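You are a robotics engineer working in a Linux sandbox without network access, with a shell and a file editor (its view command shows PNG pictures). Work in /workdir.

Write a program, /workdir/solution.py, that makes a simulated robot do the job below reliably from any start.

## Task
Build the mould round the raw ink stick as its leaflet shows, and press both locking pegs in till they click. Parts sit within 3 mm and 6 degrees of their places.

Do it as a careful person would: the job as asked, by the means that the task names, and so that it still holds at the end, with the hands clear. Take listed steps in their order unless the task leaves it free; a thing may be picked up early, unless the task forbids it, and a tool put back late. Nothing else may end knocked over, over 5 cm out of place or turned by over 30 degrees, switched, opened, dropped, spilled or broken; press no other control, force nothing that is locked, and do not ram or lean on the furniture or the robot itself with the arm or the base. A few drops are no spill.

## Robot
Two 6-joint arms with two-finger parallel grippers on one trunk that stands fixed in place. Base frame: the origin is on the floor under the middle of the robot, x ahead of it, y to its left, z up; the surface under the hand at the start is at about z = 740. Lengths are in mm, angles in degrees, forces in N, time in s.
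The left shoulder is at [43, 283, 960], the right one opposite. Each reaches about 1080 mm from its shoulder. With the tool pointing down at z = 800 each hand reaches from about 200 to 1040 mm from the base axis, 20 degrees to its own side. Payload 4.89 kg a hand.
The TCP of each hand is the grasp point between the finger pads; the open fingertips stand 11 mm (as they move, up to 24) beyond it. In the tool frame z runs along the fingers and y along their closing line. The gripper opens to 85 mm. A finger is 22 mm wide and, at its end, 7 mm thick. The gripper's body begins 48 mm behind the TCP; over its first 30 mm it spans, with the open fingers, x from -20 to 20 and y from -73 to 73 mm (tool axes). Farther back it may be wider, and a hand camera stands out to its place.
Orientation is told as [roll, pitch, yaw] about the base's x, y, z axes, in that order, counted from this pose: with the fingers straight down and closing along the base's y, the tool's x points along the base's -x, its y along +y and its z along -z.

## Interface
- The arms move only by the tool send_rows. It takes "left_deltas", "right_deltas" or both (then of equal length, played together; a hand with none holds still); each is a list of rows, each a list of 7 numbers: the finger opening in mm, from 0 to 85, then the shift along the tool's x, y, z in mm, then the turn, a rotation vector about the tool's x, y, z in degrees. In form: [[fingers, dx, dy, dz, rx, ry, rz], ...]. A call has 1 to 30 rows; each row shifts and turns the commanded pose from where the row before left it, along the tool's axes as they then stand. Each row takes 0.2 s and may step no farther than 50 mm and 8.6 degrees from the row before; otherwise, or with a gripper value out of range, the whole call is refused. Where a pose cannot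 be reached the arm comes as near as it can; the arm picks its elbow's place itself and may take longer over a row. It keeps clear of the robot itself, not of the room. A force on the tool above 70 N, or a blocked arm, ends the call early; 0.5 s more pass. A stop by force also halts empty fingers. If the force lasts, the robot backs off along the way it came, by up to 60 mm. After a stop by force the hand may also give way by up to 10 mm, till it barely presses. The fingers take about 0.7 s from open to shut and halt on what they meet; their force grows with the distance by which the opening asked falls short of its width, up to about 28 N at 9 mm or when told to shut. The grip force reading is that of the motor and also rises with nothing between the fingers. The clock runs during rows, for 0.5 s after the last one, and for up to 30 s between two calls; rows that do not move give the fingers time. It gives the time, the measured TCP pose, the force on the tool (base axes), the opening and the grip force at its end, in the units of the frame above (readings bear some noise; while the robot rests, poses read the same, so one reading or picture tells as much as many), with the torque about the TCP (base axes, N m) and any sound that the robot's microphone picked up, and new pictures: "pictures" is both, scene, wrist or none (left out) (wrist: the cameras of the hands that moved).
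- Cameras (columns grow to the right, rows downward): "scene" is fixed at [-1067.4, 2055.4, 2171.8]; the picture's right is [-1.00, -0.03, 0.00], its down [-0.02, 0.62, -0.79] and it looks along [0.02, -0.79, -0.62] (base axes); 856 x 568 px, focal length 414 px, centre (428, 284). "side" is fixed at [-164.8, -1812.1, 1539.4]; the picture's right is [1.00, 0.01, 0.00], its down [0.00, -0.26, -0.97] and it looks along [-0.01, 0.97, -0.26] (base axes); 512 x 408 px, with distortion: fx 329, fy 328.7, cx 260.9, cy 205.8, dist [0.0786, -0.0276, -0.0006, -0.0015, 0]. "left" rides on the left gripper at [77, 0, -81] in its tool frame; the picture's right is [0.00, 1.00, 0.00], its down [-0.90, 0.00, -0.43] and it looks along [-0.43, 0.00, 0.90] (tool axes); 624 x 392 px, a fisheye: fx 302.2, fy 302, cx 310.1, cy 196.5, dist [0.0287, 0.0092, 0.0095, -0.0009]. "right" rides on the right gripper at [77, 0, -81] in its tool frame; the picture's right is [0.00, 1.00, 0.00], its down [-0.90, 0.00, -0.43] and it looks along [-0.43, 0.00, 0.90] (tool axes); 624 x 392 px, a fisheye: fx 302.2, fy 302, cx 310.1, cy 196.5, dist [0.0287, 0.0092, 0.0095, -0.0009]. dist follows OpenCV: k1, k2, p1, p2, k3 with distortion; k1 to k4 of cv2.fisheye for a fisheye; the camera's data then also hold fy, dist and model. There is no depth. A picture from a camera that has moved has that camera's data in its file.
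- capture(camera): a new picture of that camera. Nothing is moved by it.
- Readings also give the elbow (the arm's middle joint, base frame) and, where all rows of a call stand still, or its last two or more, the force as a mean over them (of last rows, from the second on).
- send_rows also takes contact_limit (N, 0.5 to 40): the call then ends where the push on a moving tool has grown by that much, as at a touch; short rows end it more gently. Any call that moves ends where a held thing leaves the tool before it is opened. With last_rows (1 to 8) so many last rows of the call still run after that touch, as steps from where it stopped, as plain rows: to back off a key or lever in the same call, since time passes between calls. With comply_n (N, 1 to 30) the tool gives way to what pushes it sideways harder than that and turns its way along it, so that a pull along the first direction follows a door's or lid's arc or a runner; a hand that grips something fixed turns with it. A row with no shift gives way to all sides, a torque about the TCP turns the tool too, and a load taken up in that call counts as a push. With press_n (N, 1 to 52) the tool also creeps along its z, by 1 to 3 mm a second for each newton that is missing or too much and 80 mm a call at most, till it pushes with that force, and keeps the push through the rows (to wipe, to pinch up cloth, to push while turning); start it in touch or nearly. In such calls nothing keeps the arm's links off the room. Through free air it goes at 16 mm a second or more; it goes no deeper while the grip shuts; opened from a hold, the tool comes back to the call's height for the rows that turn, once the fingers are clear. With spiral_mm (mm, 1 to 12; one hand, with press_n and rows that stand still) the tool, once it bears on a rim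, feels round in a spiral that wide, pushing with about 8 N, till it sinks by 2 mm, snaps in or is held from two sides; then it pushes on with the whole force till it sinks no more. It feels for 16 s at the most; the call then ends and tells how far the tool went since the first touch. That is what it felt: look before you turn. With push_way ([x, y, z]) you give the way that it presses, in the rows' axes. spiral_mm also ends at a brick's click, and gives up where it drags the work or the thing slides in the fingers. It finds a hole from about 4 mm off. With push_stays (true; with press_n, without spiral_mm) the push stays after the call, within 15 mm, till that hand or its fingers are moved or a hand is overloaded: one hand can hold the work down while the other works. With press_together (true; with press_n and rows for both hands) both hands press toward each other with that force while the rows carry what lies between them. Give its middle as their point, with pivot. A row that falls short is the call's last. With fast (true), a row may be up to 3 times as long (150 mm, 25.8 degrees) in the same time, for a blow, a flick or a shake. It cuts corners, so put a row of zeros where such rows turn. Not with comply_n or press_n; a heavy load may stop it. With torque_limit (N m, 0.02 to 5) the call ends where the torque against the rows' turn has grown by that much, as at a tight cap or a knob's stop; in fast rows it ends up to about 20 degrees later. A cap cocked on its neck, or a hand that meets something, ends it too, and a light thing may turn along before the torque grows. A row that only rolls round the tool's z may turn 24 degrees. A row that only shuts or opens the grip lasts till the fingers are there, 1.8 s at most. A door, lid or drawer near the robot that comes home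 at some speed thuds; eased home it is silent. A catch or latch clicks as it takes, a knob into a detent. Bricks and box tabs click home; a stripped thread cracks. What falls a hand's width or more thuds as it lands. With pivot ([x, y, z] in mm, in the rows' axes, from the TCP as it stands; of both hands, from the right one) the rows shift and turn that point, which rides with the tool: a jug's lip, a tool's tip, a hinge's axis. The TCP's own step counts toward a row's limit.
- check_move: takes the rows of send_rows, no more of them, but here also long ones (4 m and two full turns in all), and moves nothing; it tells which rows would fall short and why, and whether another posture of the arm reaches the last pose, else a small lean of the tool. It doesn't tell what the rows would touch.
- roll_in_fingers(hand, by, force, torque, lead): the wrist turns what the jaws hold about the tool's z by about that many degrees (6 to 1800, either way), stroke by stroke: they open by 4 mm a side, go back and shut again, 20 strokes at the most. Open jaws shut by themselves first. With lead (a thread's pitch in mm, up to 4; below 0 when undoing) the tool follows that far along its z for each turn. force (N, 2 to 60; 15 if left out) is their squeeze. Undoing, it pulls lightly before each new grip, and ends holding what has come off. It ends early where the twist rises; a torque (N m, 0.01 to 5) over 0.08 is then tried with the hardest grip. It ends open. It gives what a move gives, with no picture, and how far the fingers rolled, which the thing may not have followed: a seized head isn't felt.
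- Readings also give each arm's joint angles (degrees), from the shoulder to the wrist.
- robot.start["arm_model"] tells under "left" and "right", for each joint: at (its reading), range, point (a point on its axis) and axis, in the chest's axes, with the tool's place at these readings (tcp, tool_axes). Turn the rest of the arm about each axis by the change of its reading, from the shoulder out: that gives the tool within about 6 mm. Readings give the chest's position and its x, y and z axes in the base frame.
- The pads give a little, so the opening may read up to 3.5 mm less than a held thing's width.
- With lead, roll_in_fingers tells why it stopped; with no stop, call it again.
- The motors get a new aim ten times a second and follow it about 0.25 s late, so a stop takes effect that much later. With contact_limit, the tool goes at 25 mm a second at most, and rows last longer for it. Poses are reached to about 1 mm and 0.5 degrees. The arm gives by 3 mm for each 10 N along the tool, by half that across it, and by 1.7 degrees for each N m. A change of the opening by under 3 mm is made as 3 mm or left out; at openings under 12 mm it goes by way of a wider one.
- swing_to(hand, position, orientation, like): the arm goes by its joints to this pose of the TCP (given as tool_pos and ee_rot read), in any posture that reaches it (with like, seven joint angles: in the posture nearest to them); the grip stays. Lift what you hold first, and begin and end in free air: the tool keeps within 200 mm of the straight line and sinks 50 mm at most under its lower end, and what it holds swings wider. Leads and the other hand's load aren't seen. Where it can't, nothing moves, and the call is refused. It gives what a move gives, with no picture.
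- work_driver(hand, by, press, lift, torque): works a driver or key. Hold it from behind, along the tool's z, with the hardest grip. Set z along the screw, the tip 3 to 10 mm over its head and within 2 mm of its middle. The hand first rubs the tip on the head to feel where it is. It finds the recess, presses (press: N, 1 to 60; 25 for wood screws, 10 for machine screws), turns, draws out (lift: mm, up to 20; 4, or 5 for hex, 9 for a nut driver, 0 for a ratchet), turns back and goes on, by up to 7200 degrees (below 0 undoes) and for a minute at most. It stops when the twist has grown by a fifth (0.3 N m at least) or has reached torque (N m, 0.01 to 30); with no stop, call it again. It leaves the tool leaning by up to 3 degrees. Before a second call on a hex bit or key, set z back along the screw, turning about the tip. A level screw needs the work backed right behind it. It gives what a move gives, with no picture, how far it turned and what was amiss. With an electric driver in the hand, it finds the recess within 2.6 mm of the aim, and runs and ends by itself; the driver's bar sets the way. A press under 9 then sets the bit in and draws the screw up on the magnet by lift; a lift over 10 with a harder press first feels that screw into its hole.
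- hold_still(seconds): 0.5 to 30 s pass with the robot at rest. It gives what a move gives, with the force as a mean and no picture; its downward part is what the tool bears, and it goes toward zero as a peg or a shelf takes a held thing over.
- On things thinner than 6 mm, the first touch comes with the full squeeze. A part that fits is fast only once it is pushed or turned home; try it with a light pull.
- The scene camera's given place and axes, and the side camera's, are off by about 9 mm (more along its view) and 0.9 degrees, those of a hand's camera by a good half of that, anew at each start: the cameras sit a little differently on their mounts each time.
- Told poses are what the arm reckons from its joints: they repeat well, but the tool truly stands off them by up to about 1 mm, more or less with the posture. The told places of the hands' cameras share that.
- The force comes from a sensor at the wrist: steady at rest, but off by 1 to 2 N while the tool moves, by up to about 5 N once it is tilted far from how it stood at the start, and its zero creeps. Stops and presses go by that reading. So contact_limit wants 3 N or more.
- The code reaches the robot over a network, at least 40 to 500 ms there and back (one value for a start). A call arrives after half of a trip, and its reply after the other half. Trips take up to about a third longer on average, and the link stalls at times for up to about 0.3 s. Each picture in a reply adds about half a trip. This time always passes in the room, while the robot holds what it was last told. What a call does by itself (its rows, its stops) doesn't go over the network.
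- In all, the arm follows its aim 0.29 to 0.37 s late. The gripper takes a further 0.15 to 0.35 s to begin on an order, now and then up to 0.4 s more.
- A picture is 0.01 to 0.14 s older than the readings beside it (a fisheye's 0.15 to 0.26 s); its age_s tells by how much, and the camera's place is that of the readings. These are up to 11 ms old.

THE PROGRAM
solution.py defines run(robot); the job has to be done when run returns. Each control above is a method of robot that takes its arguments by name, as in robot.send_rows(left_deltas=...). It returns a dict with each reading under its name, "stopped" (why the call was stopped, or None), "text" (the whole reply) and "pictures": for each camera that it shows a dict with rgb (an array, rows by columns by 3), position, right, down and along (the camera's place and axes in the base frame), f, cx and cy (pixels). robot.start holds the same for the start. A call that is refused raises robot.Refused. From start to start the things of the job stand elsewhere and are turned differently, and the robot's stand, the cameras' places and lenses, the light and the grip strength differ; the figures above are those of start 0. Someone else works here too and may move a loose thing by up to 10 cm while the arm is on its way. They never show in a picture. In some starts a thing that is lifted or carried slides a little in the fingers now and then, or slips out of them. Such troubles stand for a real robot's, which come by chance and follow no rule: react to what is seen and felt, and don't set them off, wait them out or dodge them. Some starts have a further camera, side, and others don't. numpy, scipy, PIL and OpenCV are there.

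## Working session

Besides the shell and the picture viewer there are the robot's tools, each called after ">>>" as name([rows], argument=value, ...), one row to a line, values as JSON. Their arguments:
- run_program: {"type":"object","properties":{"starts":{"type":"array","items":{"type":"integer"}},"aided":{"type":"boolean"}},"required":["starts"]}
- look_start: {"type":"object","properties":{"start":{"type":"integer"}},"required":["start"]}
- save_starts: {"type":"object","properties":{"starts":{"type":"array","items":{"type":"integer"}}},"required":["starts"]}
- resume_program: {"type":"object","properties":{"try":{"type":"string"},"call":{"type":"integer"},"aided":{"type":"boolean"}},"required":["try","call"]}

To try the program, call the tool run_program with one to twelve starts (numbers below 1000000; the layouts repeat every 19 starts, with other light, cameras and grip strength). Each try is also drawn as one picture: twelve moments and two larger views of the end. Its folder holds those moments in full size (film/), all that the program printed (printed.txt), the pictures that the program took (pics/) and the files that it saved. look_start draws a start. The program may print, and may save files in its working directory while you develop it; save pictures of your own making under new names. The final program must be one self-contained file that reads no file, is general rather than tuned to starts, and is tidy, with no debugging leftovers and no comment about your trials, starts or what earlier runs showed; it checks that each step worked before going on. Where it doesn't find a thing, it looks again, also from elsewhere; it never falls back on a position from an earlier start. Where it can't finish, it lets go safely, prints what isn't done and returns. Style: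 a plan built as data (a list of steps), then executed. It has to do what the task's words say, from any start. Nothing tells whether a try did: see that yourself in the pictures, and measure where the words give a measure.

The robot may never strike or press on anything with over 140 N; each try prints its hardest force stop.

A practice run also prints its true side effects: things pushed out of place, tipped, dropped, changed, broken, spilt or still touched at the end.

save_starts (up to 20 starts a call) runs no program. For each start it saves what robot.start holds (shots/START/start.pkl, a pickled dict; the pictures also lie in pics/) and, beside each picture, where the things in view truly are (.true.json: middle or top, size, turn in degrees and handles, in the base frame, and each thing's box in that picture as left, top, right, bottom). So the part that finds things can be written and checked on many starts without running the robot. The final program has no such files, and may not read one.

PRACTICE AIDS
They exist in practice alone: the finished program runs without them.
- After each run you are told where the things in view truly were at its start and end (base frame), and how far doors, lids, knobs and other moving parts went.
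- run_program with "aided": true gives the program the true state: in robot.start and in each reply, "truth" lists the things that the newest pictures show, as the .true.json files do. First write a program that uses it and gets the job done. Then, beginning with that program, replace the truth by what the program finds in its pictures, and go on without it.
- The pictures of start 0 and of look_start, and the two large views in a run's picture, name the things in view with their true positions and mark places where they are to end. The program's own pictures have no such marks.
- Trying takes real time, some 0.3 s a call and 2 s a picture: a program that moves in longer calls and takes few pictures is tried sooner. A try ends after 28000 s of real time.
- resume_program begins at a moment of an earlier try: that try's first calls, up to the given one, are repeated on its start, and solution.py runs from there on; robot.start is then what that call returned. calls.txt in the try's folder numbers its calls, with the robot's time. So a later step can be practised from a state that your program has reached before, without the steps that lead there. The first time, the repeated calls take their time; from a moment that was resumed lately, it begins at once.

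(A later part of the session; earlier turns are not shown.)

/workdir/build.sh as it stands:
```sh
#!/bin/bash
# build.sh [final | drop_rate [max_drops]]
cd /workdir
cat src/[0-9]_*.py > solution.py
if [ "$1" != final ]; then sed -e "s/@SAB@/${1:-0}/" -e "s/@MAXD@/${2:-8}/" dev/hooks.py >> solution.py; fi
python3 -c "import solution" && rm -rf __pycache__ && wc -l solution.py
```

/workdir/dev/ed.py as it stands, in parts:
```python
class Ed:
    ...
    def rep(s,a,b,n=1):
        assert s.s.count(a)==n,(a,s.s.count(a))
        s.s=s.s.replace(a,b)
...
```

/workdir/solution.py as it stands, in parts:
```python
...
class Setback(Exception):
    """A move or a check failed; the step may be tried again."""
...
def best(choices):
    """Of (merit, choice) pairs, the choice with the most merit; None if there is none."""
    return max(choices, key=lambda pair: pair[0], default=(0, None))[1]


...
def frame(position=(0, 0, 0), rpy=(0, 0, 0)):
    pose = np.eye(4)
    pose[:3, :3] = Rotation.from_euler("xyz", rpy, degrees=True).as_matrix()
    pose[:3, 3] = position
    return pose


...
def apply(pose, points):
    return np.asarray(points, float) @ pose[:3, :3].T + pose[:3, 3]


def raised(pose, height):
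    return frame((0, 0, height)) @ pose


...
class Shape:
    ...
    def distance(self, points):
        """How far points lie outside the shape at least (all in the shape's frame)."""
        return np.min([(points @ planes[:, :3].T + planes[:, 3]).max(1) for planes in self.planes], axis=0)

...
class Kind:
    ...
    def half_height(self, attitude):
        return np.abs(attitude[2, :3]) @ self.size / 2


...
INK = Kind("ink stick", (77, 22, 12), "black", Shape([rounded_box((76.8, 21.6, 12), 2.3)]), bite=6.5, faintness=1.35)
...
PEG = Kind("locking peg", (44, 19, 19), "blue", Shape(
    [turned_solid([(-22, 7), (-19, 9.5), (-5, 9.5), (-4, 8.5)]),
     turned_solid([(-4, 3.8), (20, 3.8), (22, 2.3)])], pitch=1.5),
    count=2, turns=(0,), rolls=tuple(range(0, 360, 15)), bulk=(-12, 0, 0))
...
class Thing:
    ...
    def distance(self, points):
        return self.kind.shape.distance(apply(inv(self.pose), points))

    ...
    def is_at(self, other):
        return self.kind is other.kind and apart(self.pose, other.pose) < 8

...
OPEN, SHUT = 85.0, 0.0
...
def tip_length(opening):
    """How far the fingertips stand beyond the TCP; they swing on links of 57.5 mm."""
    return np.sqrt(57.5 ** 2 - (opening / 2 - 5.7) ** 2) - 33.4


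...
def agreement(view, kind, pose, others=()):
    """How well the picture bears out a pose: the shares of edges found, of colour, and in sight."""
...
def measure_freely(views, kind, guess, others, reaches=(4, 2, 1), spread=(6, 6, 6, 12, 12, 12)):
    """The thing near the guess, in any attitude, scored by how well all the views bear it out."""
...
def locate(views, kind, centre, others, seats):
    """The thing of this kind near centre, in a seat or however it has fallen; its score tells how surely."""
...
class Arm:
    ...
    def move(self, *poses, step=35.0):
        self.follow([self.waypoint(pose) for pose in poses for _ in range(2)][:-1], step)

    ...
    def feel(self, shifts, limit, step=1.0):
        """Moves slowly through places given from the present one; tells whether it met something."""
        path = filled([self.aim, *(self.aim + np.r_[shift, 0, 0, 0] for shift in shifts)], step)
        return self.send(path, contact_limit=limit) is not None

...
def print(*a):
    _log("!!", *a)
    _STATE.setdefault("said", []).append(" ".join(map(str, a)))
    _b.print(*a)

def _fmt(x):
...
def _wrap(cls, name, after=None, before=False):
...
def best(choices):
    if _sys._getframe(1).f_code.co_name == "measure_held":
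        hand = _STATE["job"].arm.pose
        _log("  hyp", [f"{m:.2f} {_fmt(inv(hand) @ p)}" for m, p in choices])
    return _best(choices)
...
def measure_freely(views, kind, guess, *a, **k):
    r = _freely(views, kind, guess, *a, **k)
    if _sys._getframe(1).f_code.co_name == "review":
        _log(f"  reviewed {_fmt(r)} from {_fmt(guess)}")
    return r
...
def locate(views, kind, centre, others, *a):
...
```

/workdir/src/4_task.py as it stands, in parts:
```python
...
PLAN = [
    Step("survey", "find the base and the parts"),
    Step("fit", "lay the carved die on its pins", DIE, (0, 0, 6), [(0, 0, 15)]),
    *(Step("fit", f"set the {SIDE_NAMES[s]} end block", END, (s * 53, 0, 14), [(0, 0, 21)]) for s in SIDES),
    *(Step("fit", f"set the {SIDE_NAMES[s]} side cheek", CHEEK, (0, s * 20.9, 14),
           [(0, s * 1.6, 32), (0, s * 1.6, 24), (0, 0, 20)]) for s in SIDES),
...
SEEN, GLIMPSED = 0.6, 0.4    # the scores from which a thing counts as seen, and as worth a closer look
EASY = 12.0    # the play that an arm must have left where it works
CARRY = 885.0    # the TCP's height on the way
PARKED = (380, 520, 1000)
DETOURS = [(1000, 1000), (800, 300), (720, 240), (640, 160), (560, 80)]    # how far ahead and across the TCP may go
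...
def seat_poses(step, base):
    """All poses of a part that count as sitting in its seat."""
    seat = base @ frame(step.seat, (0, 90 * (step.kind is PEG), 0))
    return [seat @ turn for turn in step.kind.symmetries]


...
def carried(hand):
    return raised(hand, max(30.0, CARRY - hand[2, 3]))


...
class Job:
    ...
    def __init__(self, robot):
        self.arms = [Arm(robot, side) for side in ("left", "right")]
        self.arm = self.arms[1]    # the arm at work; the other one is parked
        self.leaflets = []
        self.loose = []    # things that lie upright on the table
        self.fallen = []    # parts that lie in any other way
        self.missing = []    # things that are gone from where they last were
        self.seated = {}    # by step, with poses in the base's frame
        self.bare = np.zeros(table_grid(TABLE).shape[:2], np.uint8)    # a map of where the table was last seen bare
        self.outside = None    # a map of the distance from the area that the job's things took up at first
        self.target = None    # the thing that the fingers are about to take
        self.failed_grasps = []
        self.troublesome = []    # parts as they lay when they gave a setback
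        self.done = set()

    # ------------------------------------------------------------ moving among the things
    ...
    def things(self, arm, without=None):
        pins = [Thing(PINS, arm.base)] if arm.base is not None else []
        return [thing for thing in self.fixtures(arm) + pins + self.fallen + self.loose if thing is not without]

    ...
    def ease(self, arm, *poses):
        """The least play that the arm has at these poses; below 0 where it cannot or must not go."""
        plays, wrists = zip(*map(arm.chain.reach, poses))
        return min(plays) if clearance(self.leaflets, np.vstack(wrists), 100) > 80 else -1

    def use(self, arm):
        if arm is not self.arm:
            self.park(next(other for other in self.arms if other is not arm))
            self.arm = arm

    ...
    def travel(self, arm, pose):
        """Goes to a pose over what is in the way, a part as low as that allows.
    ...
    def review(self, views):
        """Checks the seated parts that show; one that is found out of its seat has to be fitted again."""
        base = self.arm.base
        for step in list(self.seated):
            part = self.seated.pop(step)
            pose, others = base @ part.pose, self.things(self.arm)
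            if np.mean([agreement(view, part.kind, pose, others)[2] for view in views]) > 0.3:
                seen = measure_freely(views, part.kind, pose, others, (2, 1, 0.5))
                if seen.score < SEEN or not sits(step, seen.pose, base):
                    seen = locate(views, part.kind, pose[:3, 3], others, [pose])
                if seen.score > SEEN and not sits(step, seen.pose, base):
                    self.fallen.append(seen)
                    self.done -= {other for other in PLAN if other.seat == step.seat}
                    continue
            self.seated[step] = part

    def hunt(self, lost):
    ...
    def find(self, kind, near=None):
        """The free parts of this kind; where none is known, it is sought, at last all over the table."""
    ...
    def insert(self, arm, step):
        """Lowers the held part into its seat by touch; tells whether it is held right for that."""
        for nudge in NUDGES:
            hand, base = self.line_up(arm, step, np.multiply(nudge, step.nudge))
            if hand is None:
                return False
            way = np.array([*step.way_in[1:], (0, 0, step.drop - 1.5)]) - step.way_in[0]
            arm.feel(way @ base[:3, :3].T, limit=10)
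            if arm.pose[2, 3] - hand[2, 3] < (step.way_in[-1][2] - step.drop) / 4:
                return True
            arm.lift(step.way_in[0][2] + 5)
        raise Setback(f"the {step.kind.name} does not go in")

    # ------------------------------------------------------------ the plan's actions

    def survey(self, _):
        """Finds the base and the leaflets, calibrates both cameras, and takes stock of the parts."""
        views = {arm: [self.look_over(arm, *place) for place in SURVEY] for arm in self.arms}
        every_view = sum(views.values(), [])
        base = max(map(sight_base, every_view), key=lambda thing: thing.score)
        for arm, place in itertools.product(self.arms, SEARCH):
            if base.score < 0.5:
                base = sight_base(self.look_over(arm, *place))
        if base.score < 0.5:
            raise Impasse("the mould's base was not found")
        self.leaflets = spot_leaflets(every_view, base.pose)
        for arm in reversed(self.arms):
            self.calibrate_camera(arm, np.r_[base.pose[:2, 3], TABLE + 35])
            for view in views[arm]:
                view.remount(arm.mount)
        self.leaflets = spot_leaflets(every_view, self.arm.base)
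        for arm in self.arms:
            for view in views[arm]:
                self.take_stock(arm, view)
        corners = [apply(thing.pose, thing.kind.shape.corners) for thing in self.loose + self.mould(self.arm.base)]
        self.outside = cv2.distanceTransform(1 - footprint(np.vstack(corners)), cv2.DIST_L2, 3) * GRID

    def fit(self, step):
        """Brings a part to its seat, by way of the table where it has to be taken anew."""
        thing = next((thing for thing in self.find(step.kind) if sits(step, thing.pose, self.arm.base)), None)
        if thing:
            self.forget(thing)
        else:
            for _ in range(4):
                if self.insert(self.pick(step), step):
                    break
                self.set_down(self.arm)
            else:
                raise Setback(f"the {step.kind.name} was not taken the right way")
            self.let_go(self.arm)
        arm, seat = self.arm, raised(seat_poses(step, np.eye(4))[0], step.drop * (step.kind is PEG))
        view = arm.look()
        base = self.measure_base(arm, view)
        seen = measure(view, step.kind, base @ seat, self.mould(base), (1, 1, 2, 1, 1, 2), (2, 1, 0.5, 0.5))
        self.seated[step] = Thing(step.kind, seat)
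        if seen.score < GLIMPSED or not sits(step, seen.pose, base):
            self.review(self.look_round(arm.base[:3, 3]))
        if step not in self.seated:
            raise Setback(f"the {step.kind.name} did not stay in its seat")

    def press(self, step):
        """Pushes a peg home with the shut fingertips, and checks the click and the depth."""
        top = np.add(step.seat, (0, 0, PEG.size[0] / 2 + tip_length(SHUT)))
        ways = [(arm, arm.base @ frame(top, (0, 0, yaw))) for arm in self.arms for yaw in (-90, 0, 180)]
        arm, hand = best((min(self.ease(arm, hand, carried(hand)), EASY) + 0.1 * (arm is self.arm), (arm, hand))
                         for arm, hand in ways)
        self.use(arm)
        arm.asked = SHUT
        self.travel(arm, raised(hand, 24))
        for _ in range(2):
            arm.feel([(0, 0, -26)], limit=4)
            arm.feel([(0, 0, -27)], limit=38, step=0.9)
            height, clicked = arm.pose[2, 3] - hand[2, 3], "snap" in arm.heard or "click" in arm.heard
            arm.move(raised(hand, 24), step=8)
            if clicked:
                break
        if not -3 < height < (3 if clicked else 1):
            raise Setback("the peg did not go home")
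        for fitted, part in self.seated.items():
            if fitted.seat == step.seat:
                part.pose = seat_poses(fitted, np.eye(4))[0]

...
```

```bash
cd /workdir && python3 - <<'E'
import sys; sys.path.insert(0,'dev')
from ed import Ed
with Ed('src/4_task.py') as rep:
    rep("""        base = self.arm.base
        for step in list(self.seated):
            part = self.seated.pop(step)
            pose, others = base @ part.pose, self.things(self.arm)
            if np.mean([agreement(view, part.kind, pose, others)[2] for view in views]) > 0.3:
                seen = measure_freely(views, part.kind, pose, others, (2, 1, 0.5))
                if seen.score < SEEN or not sits(step, seen.pose, base):
                    seen = locate(views, part.kind, pose[:3, 3], others, [pose])
                if seen.score > SEEN and not sits(step, seen.pose, base):
                    self.fallen.append(seen)
                    self.done -= {other for other in PLAN if other.seat == step.seat}
                    continue
            self.seated[step] = part
""","""        arm = self.arm
        for step, part in list(self.seated.items()):
            pose = arm.base @ part.pose
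            others = [other for other in self.things(arm) if not other.is_at(Thing(part.kind, pose))]
            if np.mean([agreement(view, part.kind, pose, others)[2] for view in views]) > 0.3:
                seen = measure_freely(views, part.kind, pose, others, (2, 1, 0.5))
                if seen.score < SEEN or not sits(step, seen.pose, arm.base):
                    seen = locate(views, part.kind, pose[:3, 3], others, [pose])
                if seen.score > SEEN and not self.is_seated(step, seen):
                    del self.seated[step]
                    self.fallen.append(seen)
                    self.done -= {other for other in PLAN if other.seat == step.seat}
""")
    rep("""        raise Setback(f"the {step.kind.name} does not go in")
""","""        raise Setback(f"the {step.kind.name} does not go in")

    def hover(self, step):
        \"\"\"Holds the shut fingertips over a seat; returns the arm, and the hand's pose on the seated part.\"\"\"
        top = np.add(step.seat, (0, 0, step.kind.half_height(seat_poses(step, np.eye(4))[0]) + tip_length(SHUT)))
        ways = [(arm, arm.base @ frame(top, (0, 0, yaw))) for arm in self.arms for yaw in (-90, 0, 180)]
        arm, hand = best((min(self.ease(arm, hand, carried(hand)), EASY) + 0.1 * (arm is self.arm), (arm, hand))
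                         for arm, hand in ways)
        self.use(arm)
        arm.asked = SHUT
        self.travel(arm, raised(hand, HOVER))
        return arm, hand

    def is_seated(self, step, thing):
        \"\"\"Whether a part is in its seat. The ink stick hardly shows in its dark cavity, so there touch decides.\"\"\"
        if sits(step, thing.pose, self.arm.base):
            return True
        seat = apply(self.arm.base, [step.seat])
        if (step.kind is not INK or norm(thing.pose[:3, 3] - seat) > 15
                or any(other.kind is not INK and other.distance(seat)[0] < 40 for other in self.fallen)):
            return False
        arm, hand = self.hover(step)
        touched = arm.feel([(0, 0, -HOVER - 4)], limit=3, step=0.6)
        height = arm.pose[2, 3] - hand[2, 3]
        arm.move(raised(hand, HOVER), step=8)
        return touched and height < 4.5
""")
    rep("""        thing = next((thing for thing in self.find(step.kind) if sits(step, thing.pose, self.arm.base)), None)
""","""        thing = next((thing for thing in self.find(step.kind) if self.is_seated(step, thing)), None)
""")
    rep("""        top = np.add(step.seat, (0, 0, PEG.size[0] / 2 + tip_length(SHUT)))
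        ways = [(arm, arm.base @ frame(top, (0, 0, yaw))) for arm in self.arms for yaw in (-90, 0, 180)]
        arm, hand = best((min(self.ease(arm, hand, carried(hand)), EASY) + 0.1 * (arm is self.arm), (arm, hand))
                         for arm, hand in ways)
        self.use(arm)
        arm.asked = SHUT
        self.travel(arm, raised(hand, 24))
        for _ in range(2):
            arm.feel([(0, 0, -26)], limit=4)
""","""        arm, hand = self.hover(step)
        for _ in range(2):
            arm.feel([(0, 0, -HOVER - 2)], limit=4)
""")
    rep("""            arm.move(raised(hand, 24), step=8)
            if clicked:""","""            arm.move(raised(hand, HOVER), step=8)
            if clicked:""")
    rep("""PARKED = (380""","""HOVER = 24.0    # the fingertips' height over a seated part before they feel for it
PARKED = (380""")
E
grep -n "measure fit ink" runs/0[3-6]*/log.txt | sed 's/.*ink stick:\([0-9.]*\)@.*/\1/' | sort -n | awk '{a[NR]=$1} END{print NR, a[1], a[int(NR*.1)], a[int(NR*.25)], a[int(NR/2)], a[NR]}'
./build.sh 0 && cat >> solution.py <<'E'

_sits = sits
def sits(step, pose, base):
    return step.kind is not INK and _sits(step, pose, base)
_wrap(Job, "is_seated", lambda s, r, step, thing: step.kind is INK and _b.print("is_seated", r, _fmt(thing)))
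E
```

```text
35 0.34 0.39 0.50 0.66 0.98
1935 solution.py
```

>>> run_program(starts=[91014,91015,91016])

```text
start 91014: the program ran to its end; ended at 785 s after 276 calls; force stops 0; side effects: none; picture: runs/064_start91014/film.png
truly, at the start (base frame, mm): carved die middle [799.0, 251.0, 746.0], turned 121.0 degrees; end block middle [719.0, 329.0, 754.0], turned -174.0 degrees; side cheek middle [791.0, -134.0, 754.0], turned 110.0 degrees; end block middle [647.0, 263.0, 754.0], turned -117.0 degrees; side cheek middle [772.0, -235.0, 754.0], turned -177.0 degrees; raw ink stick middle [676.0, 399.0, 746.0], turned 122.0 degrees; red pressing block middle [724.0, 226.0, 749.0], turned -65.0 degrees; mould yoke middle [587.0, 129.0, 746.0], turned 44.0 degrees; blue locking peg middle [561.0, -6.0, 749.0], turned -139.0 degrees; blue locking peg middle [827.0, 41.0, 749.0], turned -169.0 degrees; peg holder middle [617.0, -148.0, 756.0], turned -90.0 degrees; brass brush cap middle [670.0, 535.0, 761.0], turned -90.0 degrees; pocket brush middle [589.0, 585.0, 752.0], turned 0.0 degrees; brush rest middle [590.0, 600.0, 746.0], turned -90.0 degrees; cork stopper middle [747.0, 537.0, 751.0], turned -90.0 degrees; white mixing dish middle [670.0, 612.0, 749.0], turned -90.0 degrees
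truly, at the end (base frame, mm): carved die middle [747.0, 50.0, 766.0], turned -90.0 degrees; end block middle [747.0, -3.0, 774.0], turned -90.0 degrees; side cheek middle [726.0, 50.0, 774.0], turned 90.0 degrees; end block middle [747.0, 102.0, 774.0], turned 0.0 degrees; side cheek middle [768.0, 50.0, 774.0], turned -90.0 degrees; raw ink stick middle [748.0, 49.0, 778.0], turned -90.0 degrees; red pressing block middle [747.0, 49.0, 793.0], turned 89.0 degrees; mould yoke middle [747.0, 50.0, 809.0], turned -90.0 degrees; blue locking peg middle [747.0, -33.0, 811.0], turned -169.0 degrees; blue locking peg middle [747.0, 133.0, 811.0], turned -165.0 degrees; pocket brush middle [589.0, 585.0, 752.0], turned 0.0 degrees; blue-bound cane middle [575.0, -655.0, 755.0], turned -179.0 degrees; brush rest middle [590.0, 600.0, 746.0], turned -90.0 degrees; white-bound cane middle [621.0, -655.0, 755.0], turned -179.0 degrees; cane rest middle [642.0, -655.0, 746.0], turned -90.0 degrees; white mixing dish middle [670.0, 612.0, 749.0], turned -90.0 degrees
is_seated False ink stick:1.00@[678.3, 398.5, 746.0, 0.0, -0.0, 121.8]
is_seated True ink stick:0.93@[747.9, 48.9, 778.6, -0.2, 0.1, 89.9]

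start 91015: the program ran to its end; ended at 794 s after 282 calls; force stops 0; side effects: none; picture: runs/064_start91015/film.png
truly, at the start (base frame, mm): carved die middle [571.0, 216.0, 746.0], turned 38.0 degrees; end block middle [818.0, -34.0, 754.0], turned -35.0 degrees; side cheek middle [740.0, -147.0, 754.0], turned 2.0 degrees; end block middle [545.0, 80.0, 754.0], turned -139.0 degrees; side cheek middle [814.0, -262.0, 754.0], turned 174.0 degrees; raw ink stick middle [733.0, 292.0, 746.0], turned -67.0 degrees; red pressing block middle [799.0, 237.0, 749.0], turned -89.0 degrees; mould yoke middle [624.0, -2.0, 746.0], turned -99.0 degrees; blue locking peg middle [662.0, 210.0, 749.0], turned 97.0 degrees; blue locking peg middle [712.0, -260.0, 749.0], turned -56.0 degrees; peg holder middle [617.0, -198.0, 756.0], turned -90.0 degrees; brass brush cap middle [670.0, 485.0, 761.0], turned -90.0 degrees; pocket brush middle [589.0, 535.0, 752.0], turned 0.0 degrees; brush rest middle [590.0, 550.0, 746.0], turned -90.0 degrees; cork stopper middle [747.0, 487.0, 751.0], turned -90.0 degrees
truly, at the end (base frame, mm): carved die middle [747.0, 0.0, 766.0], turned 90.0 degrees; end block middle [747.0, 53.0, 774.0], turned 90.0 degrees; side cheek middle [726.0, 0.0, 774.0], turned -90.0 degrees; end block middle [747.0, -53.0, 774.0], turned 0.0 degrees; side cheek middle [768.0, 0.0, 774.0], turned 90.0 degrees; raw ink stick middle [747.0, -1.0, 778.0], turned 90.0 degrees; red pressing block middle [748.0, 0.0, 793.0], turned -90.0 degrees; mould yoke middle [747.0, 0.0, 809.0], turned -90.0 degrees; blue locking peg middle [747.0, -83.0, 811.0], turned 169.0 degrees; blue locking peg middle [747.0, 83.0, 811.0],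 turned -146.0 degrees; pocket brush middle [589.0, 535.0, 752.0], turned 0.0 degrees; brush rest middle [590.0, 550.0, 746.0], turned -90.0 degrees; blue-bound cane middle [575.0, -705.0, 755.0], turned -179.0 degrees; brass brush cap middle [670.0, 485.0, 761.0], turned -90.0 degrees; white mixing dish middle [670.0, 562.0, 749.0], turned -90.0 degrees; white-bound cane middle [621.0, -705.0, 755.0], turned -179.0 degrees
is_seated False ink stick:1.00@[735.3, 292.7, 746.0, 0.0, 0.0, 113.0]
is_seated True ink stick:1.27@[747.2, -0.4, 778.8, -0.1, 0.0, 89.9]

start 91016: the program ran to its end; ended at 908 s after 310 calls; force stops 0; side effects: none; picture: runs/064_start91016/film.png
truly, at the start (base frame, mm): carved die middle [665.0, 303.0, 746.0], turned 136.0 degrees; end block middle [769.0, 338.0, 754.0], turned 35.0 degrees; side cheek middle [725.0, -139.0, 754.0], turned -91.0 degrees; end block middle [853.0, 312.0, 754.0], turned -55.0 degrees; side cheek middle [722.0, 9.0, 754.0], turned -85.0 degrees; raw ink stick middle [737.0, 235.0, 746.0], turned 7.0 degrees; red pressing block middle [844.0, 226.0, 749.0], turned 131.0 degrees; mould yoke middle [647.0, 31.0, 746.0], turned -97.0 degrees; blue locking peg middle [782.0, -159.0, 749.0], turned -94.0 degrees; blue locking peg middle [804.0, -222.0, 749.0], turned 89.0 degrees; peg holder middle [667.0, -148.0, 756.0], turned -90.0 degrees; brass brush cap middle [720.0, 535.0, 761.0], turned -90.0 degrees; pocket brush middle [639.0, 585.0, 752.0], turned 0.0 degrees; cork stopper middle [797.0, 537.0, 751.0], turned -90.0 degrees; brush rest middle [640.0, 600.0, 746.0], turned -90.0 degrees
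truly, at the end (base frame, mm): carved die middle [797.0, 50.0, 766.0], turned 90.0 degrees; end block middle [797.0, 103.0, 774.0], turned 0.0 degrees; side cheek middle [776.0, 50.0, 774.0], turned -90.0 degrees; end block middle [797.0, -3.0, 774.0], turned 180.0 degrees; side cheek middle [818.0, 50.0, 774.0], turned -90.0 degrees; raw ink stick middle [797.0, 49.0, 778.0], turned 90.0 degrees; red pressing block middle [797.0, 49.0, 793.0], turned -90.0 degrees; mould yoke middle [797.0, 50.0, 809.0], turned -90.0 degrees; blue locking peg middle [797.0, -33.0, 811.0], turned -168.0 degrees; blue locking peg middle [797.0, 133.0, 811.0], turned -168.0 degrees; pocket brush middle [639.0, 585.0, 752.0], turned 0.0 degrees; blue-bound cane middle [625.0, -655.0, 755.0], turned -179.0 degrees; brush rest middle [640.0, 600.0, 746.0], turned -90.0 degrees; white-bound cane middle [671.0, -655.0, 755.0], turned -179.0 degrees; brass brush cap middle [720.0, 535.0, 761.0], turned -90.0 degrees; cane rest middle [692.0, -655.0, 746.0], turned -90.0 degrees
set the first end block: the end block slipped from the fingers
is_seated False ink stick:1.00@[736.4, 234.9, 746.0, 0.0, 0.0, 6.7]
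is_seated True ink stick:1.04@[796.8, 49.8, 778.3, -0.0, -0.0, 89.8]
```

```bash
cd /workdir && grep -h "contact_limit': 3" runs/064_*/log.txt | cut -c1-220; for r in 91017 91019; do grep "!!\|located\|> take\|  grip\|> set_down\|> drag\|> clear" runs/063_start$r/log.txt | cut -c1-190 | grep -A9 -B2 '!!' | head -50; echo; done
```

```text
  send t=483.0 {'contact_limit': 3} -> stopped in row 13 (left hand): the force on the tool changed by as muc [] at [748.2, 48.6, 808.7, -0.1, -0.2, -0.3] aimz 808.7 F [0.2, 0.4, 0.6] open 0.0
  send t=643.0 {'contact_limit': 38} -> None ['heard: snap'] at [748.0, -34.4, 857.0, -0.2, -0.7, -0.1] aimz 840.4 F [-6.5, 4.0, 31.3] open 0.0
  send t=749.5 {'contact_limit': 38} -> None ['heard: snap'] at [748.7, 132.6, 856.9, 0.3, -0.7, -0.0] aimz 840.3 F [-4.2, 4.5, 33.6] open 0.0
  send t=490.3 {'contact_limit': 3} -> stopped in row 15 (left hand): the force on the tool changed by as muc [] at [747.6, -0.5, 807.9, 0.1, -0.2, -0.1] aimz 807.9 F [0.1, -1.0, -0.3] open 0.0
  send t=636.9 {'contact_limit': 38} -> None ['heard: snap'] at [747.9, -83.6, 856.3, -0.2, -0.5, -0.0] aimz 839.9 F [-4.8, 1.1, 27.8] open 0.0
  send t=757.5 {'contact_limit': 38} -> None ['heard: snap'] at [747.8, 83.8, 856.3, 0.0, -0.2, -0.2] aimz 839.7 F [-6.3, -4.5, 30.6] open 0.0
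  send t=585.8 {'contact_limit': 3} -> stopped in row 15 (left hand): the force on the tool changed by as muc [] at [797.3, 50.6, 807.9, 0.1, -0.0, -0.4] aimz 807.9 F [1.0, -1.3, 0.9] open 0.0
  send t=797.9 {'contact_limit': 38} -> None ['heard: snap'] at [797.8, -32.3, 856.4, 0.2, -0.1, 0.0] aimz 840.1 F [-6.1, -3.4, 29.6] open 0.0
  send t=871.1 {'contact_limit': 38} -> None ['heard: snap'] at [796.3, 131.4, 856.3, 0.2, -0.3, -0.3] aimz 840.2 F [-3.2, 1.0, 29.5] open 0.0
> take [left, carved die:1.00@[579.4, 208.1, 746.1, 0.0, -0.0, 98.7], grasp(w24.0 m0 c0 [0.0, 0.0, 20.8, 0.0, -0.0, 180.0])]
  grip 0.0 -> 24.1 force 28.2
!! lay the carved die on its pins: the carved die slipped from the fingers
  grip 8.0 -> 8.1 force 0.0
  located carved die:0.92@[698.4, -99.5, 766.8, -0.1, 0.1, 90.0] in [view21, view22, view23, view24, view25] (1s) TRUE []
> take [left, end block:1.00@[480.7, 58.9, 754.0, 0.0, -0.0, 71.8], grasp(w24.0 m0 c0 [0.0, 0.0, 28.8, 0.0, -0.0, -90.0])]
  grip 0.0 -> 24.1 force 27.8
  grip 32.1 -> 32.0 force 0.0
> take [left, end block:0.99@[535.5, 28.1, 753.9, -0.0, 0.0, 66.9], grasp(w24.0 m0 c0 [0.0, 0.0, 28.8, 0.0, -0.0, -90.0])]
  grip 0.0 -> 24.1 force 27.9
  grip 32.1 -> 32.0 force 0.1
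> take [left, side cheek:1.00@[511.9, -239.6, 754.2, 0.0, 0.0, 91.1], grasp(w16.0 m0 c0 [0.0, 0.0, 26.1, 0.0, -0.0, 180.0])]
--
> take [right, locking peg:0.96@[512.8, -349.7, 749.5, -0.0, 0.0, 121.0], grasp(w19 m0 c0 [-24.5, 0.0, 17.0, 0.0, 45.0, 180.0])]
  grip 0.0 -> 18.9 force 27.8
!! stick the first peg in: the locking peg slipped from the fingers
  grip 8.0 -> 8.1 force 0.0
  located locking peg:0.91@[756.2, -254.0, 750.0, -34.6, -0.2, -12.1] in [view73, view74, view75, view76, view77] (4s) TRUE []
  located side cheek:0.57@[718.4, -99.4, 774.0, -0.1, -0.0, 90.4] in [view73, view74, view75, view76, view77] (13s) TRUE []
> take [right, locking peg:0.82@[724.3, 64.3, 749.5, 0.0, -0.0, 60.5], grasp(w19.0 m1 c16 [-12.0, 0.0, 22.0, 0.0, -0.0, 0.0])]
  grip 16.0 -> 18.9 force 17.3
> set_down [right]
  grip 26.9 -> 26.8 force 0.0
> take [left, locking peg:1.00@[540.6, -92.2, 749.5, 0.0, -0.0, 0.0], grasp(w19 m0 c0 [-24.5, 0.0, 17.0, 0.0, 45.0, 180.0])]
  grip 0.0 -> 18.9 force 28.1

> take [left, side cheek:1.00@[551.7, -213.0, 754.1, -0.0, -0.0, 34.6], grasp(w16.0 m0 c0 [0.0, 0.0, 26.1, 0.0, -0.0, 180.0])]
  grip 0.0 -> 15.9 force 26.4
!! set the first side cheek: the side cheek slipped from the fingers
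  grip 8.0 -> 8.1 force 0.0
  located side cheek:0.94@[536.2, -204.1, 748.4, 90.1, -0.0, -164.7] in [view39, view40, view41, view42, view43] (8s) TRUE []
> take [left, side cheek:0.94@[536.2, -204.1, 748.4, 89.9, 0.0, 15.3], grasp(w28.0 m2 c10 [-23.4, 20.1, 0.0, -90.0, -0.0, -45.0])]
  grip 0.0 -> 28.1 force 26.8
> set_down [left]
  grip 36.1 -> 36.6 force 0.0
> take [right, side cheek:1.00@[600.0, 120.0, 805.0, 0.0, -90.0, 0.0], grasp(w16.0 m1 c1 [10.2, 0.0, 23.8, 0.0, -25.0, 180.0])]
  grip 0.0 -> 15.9 force 26.8
> set_down [right]
```

```bash
cd /workdir && cp -r src dev/src_v12 && ./build.sh 0
```

```text
1935 solution.py
```

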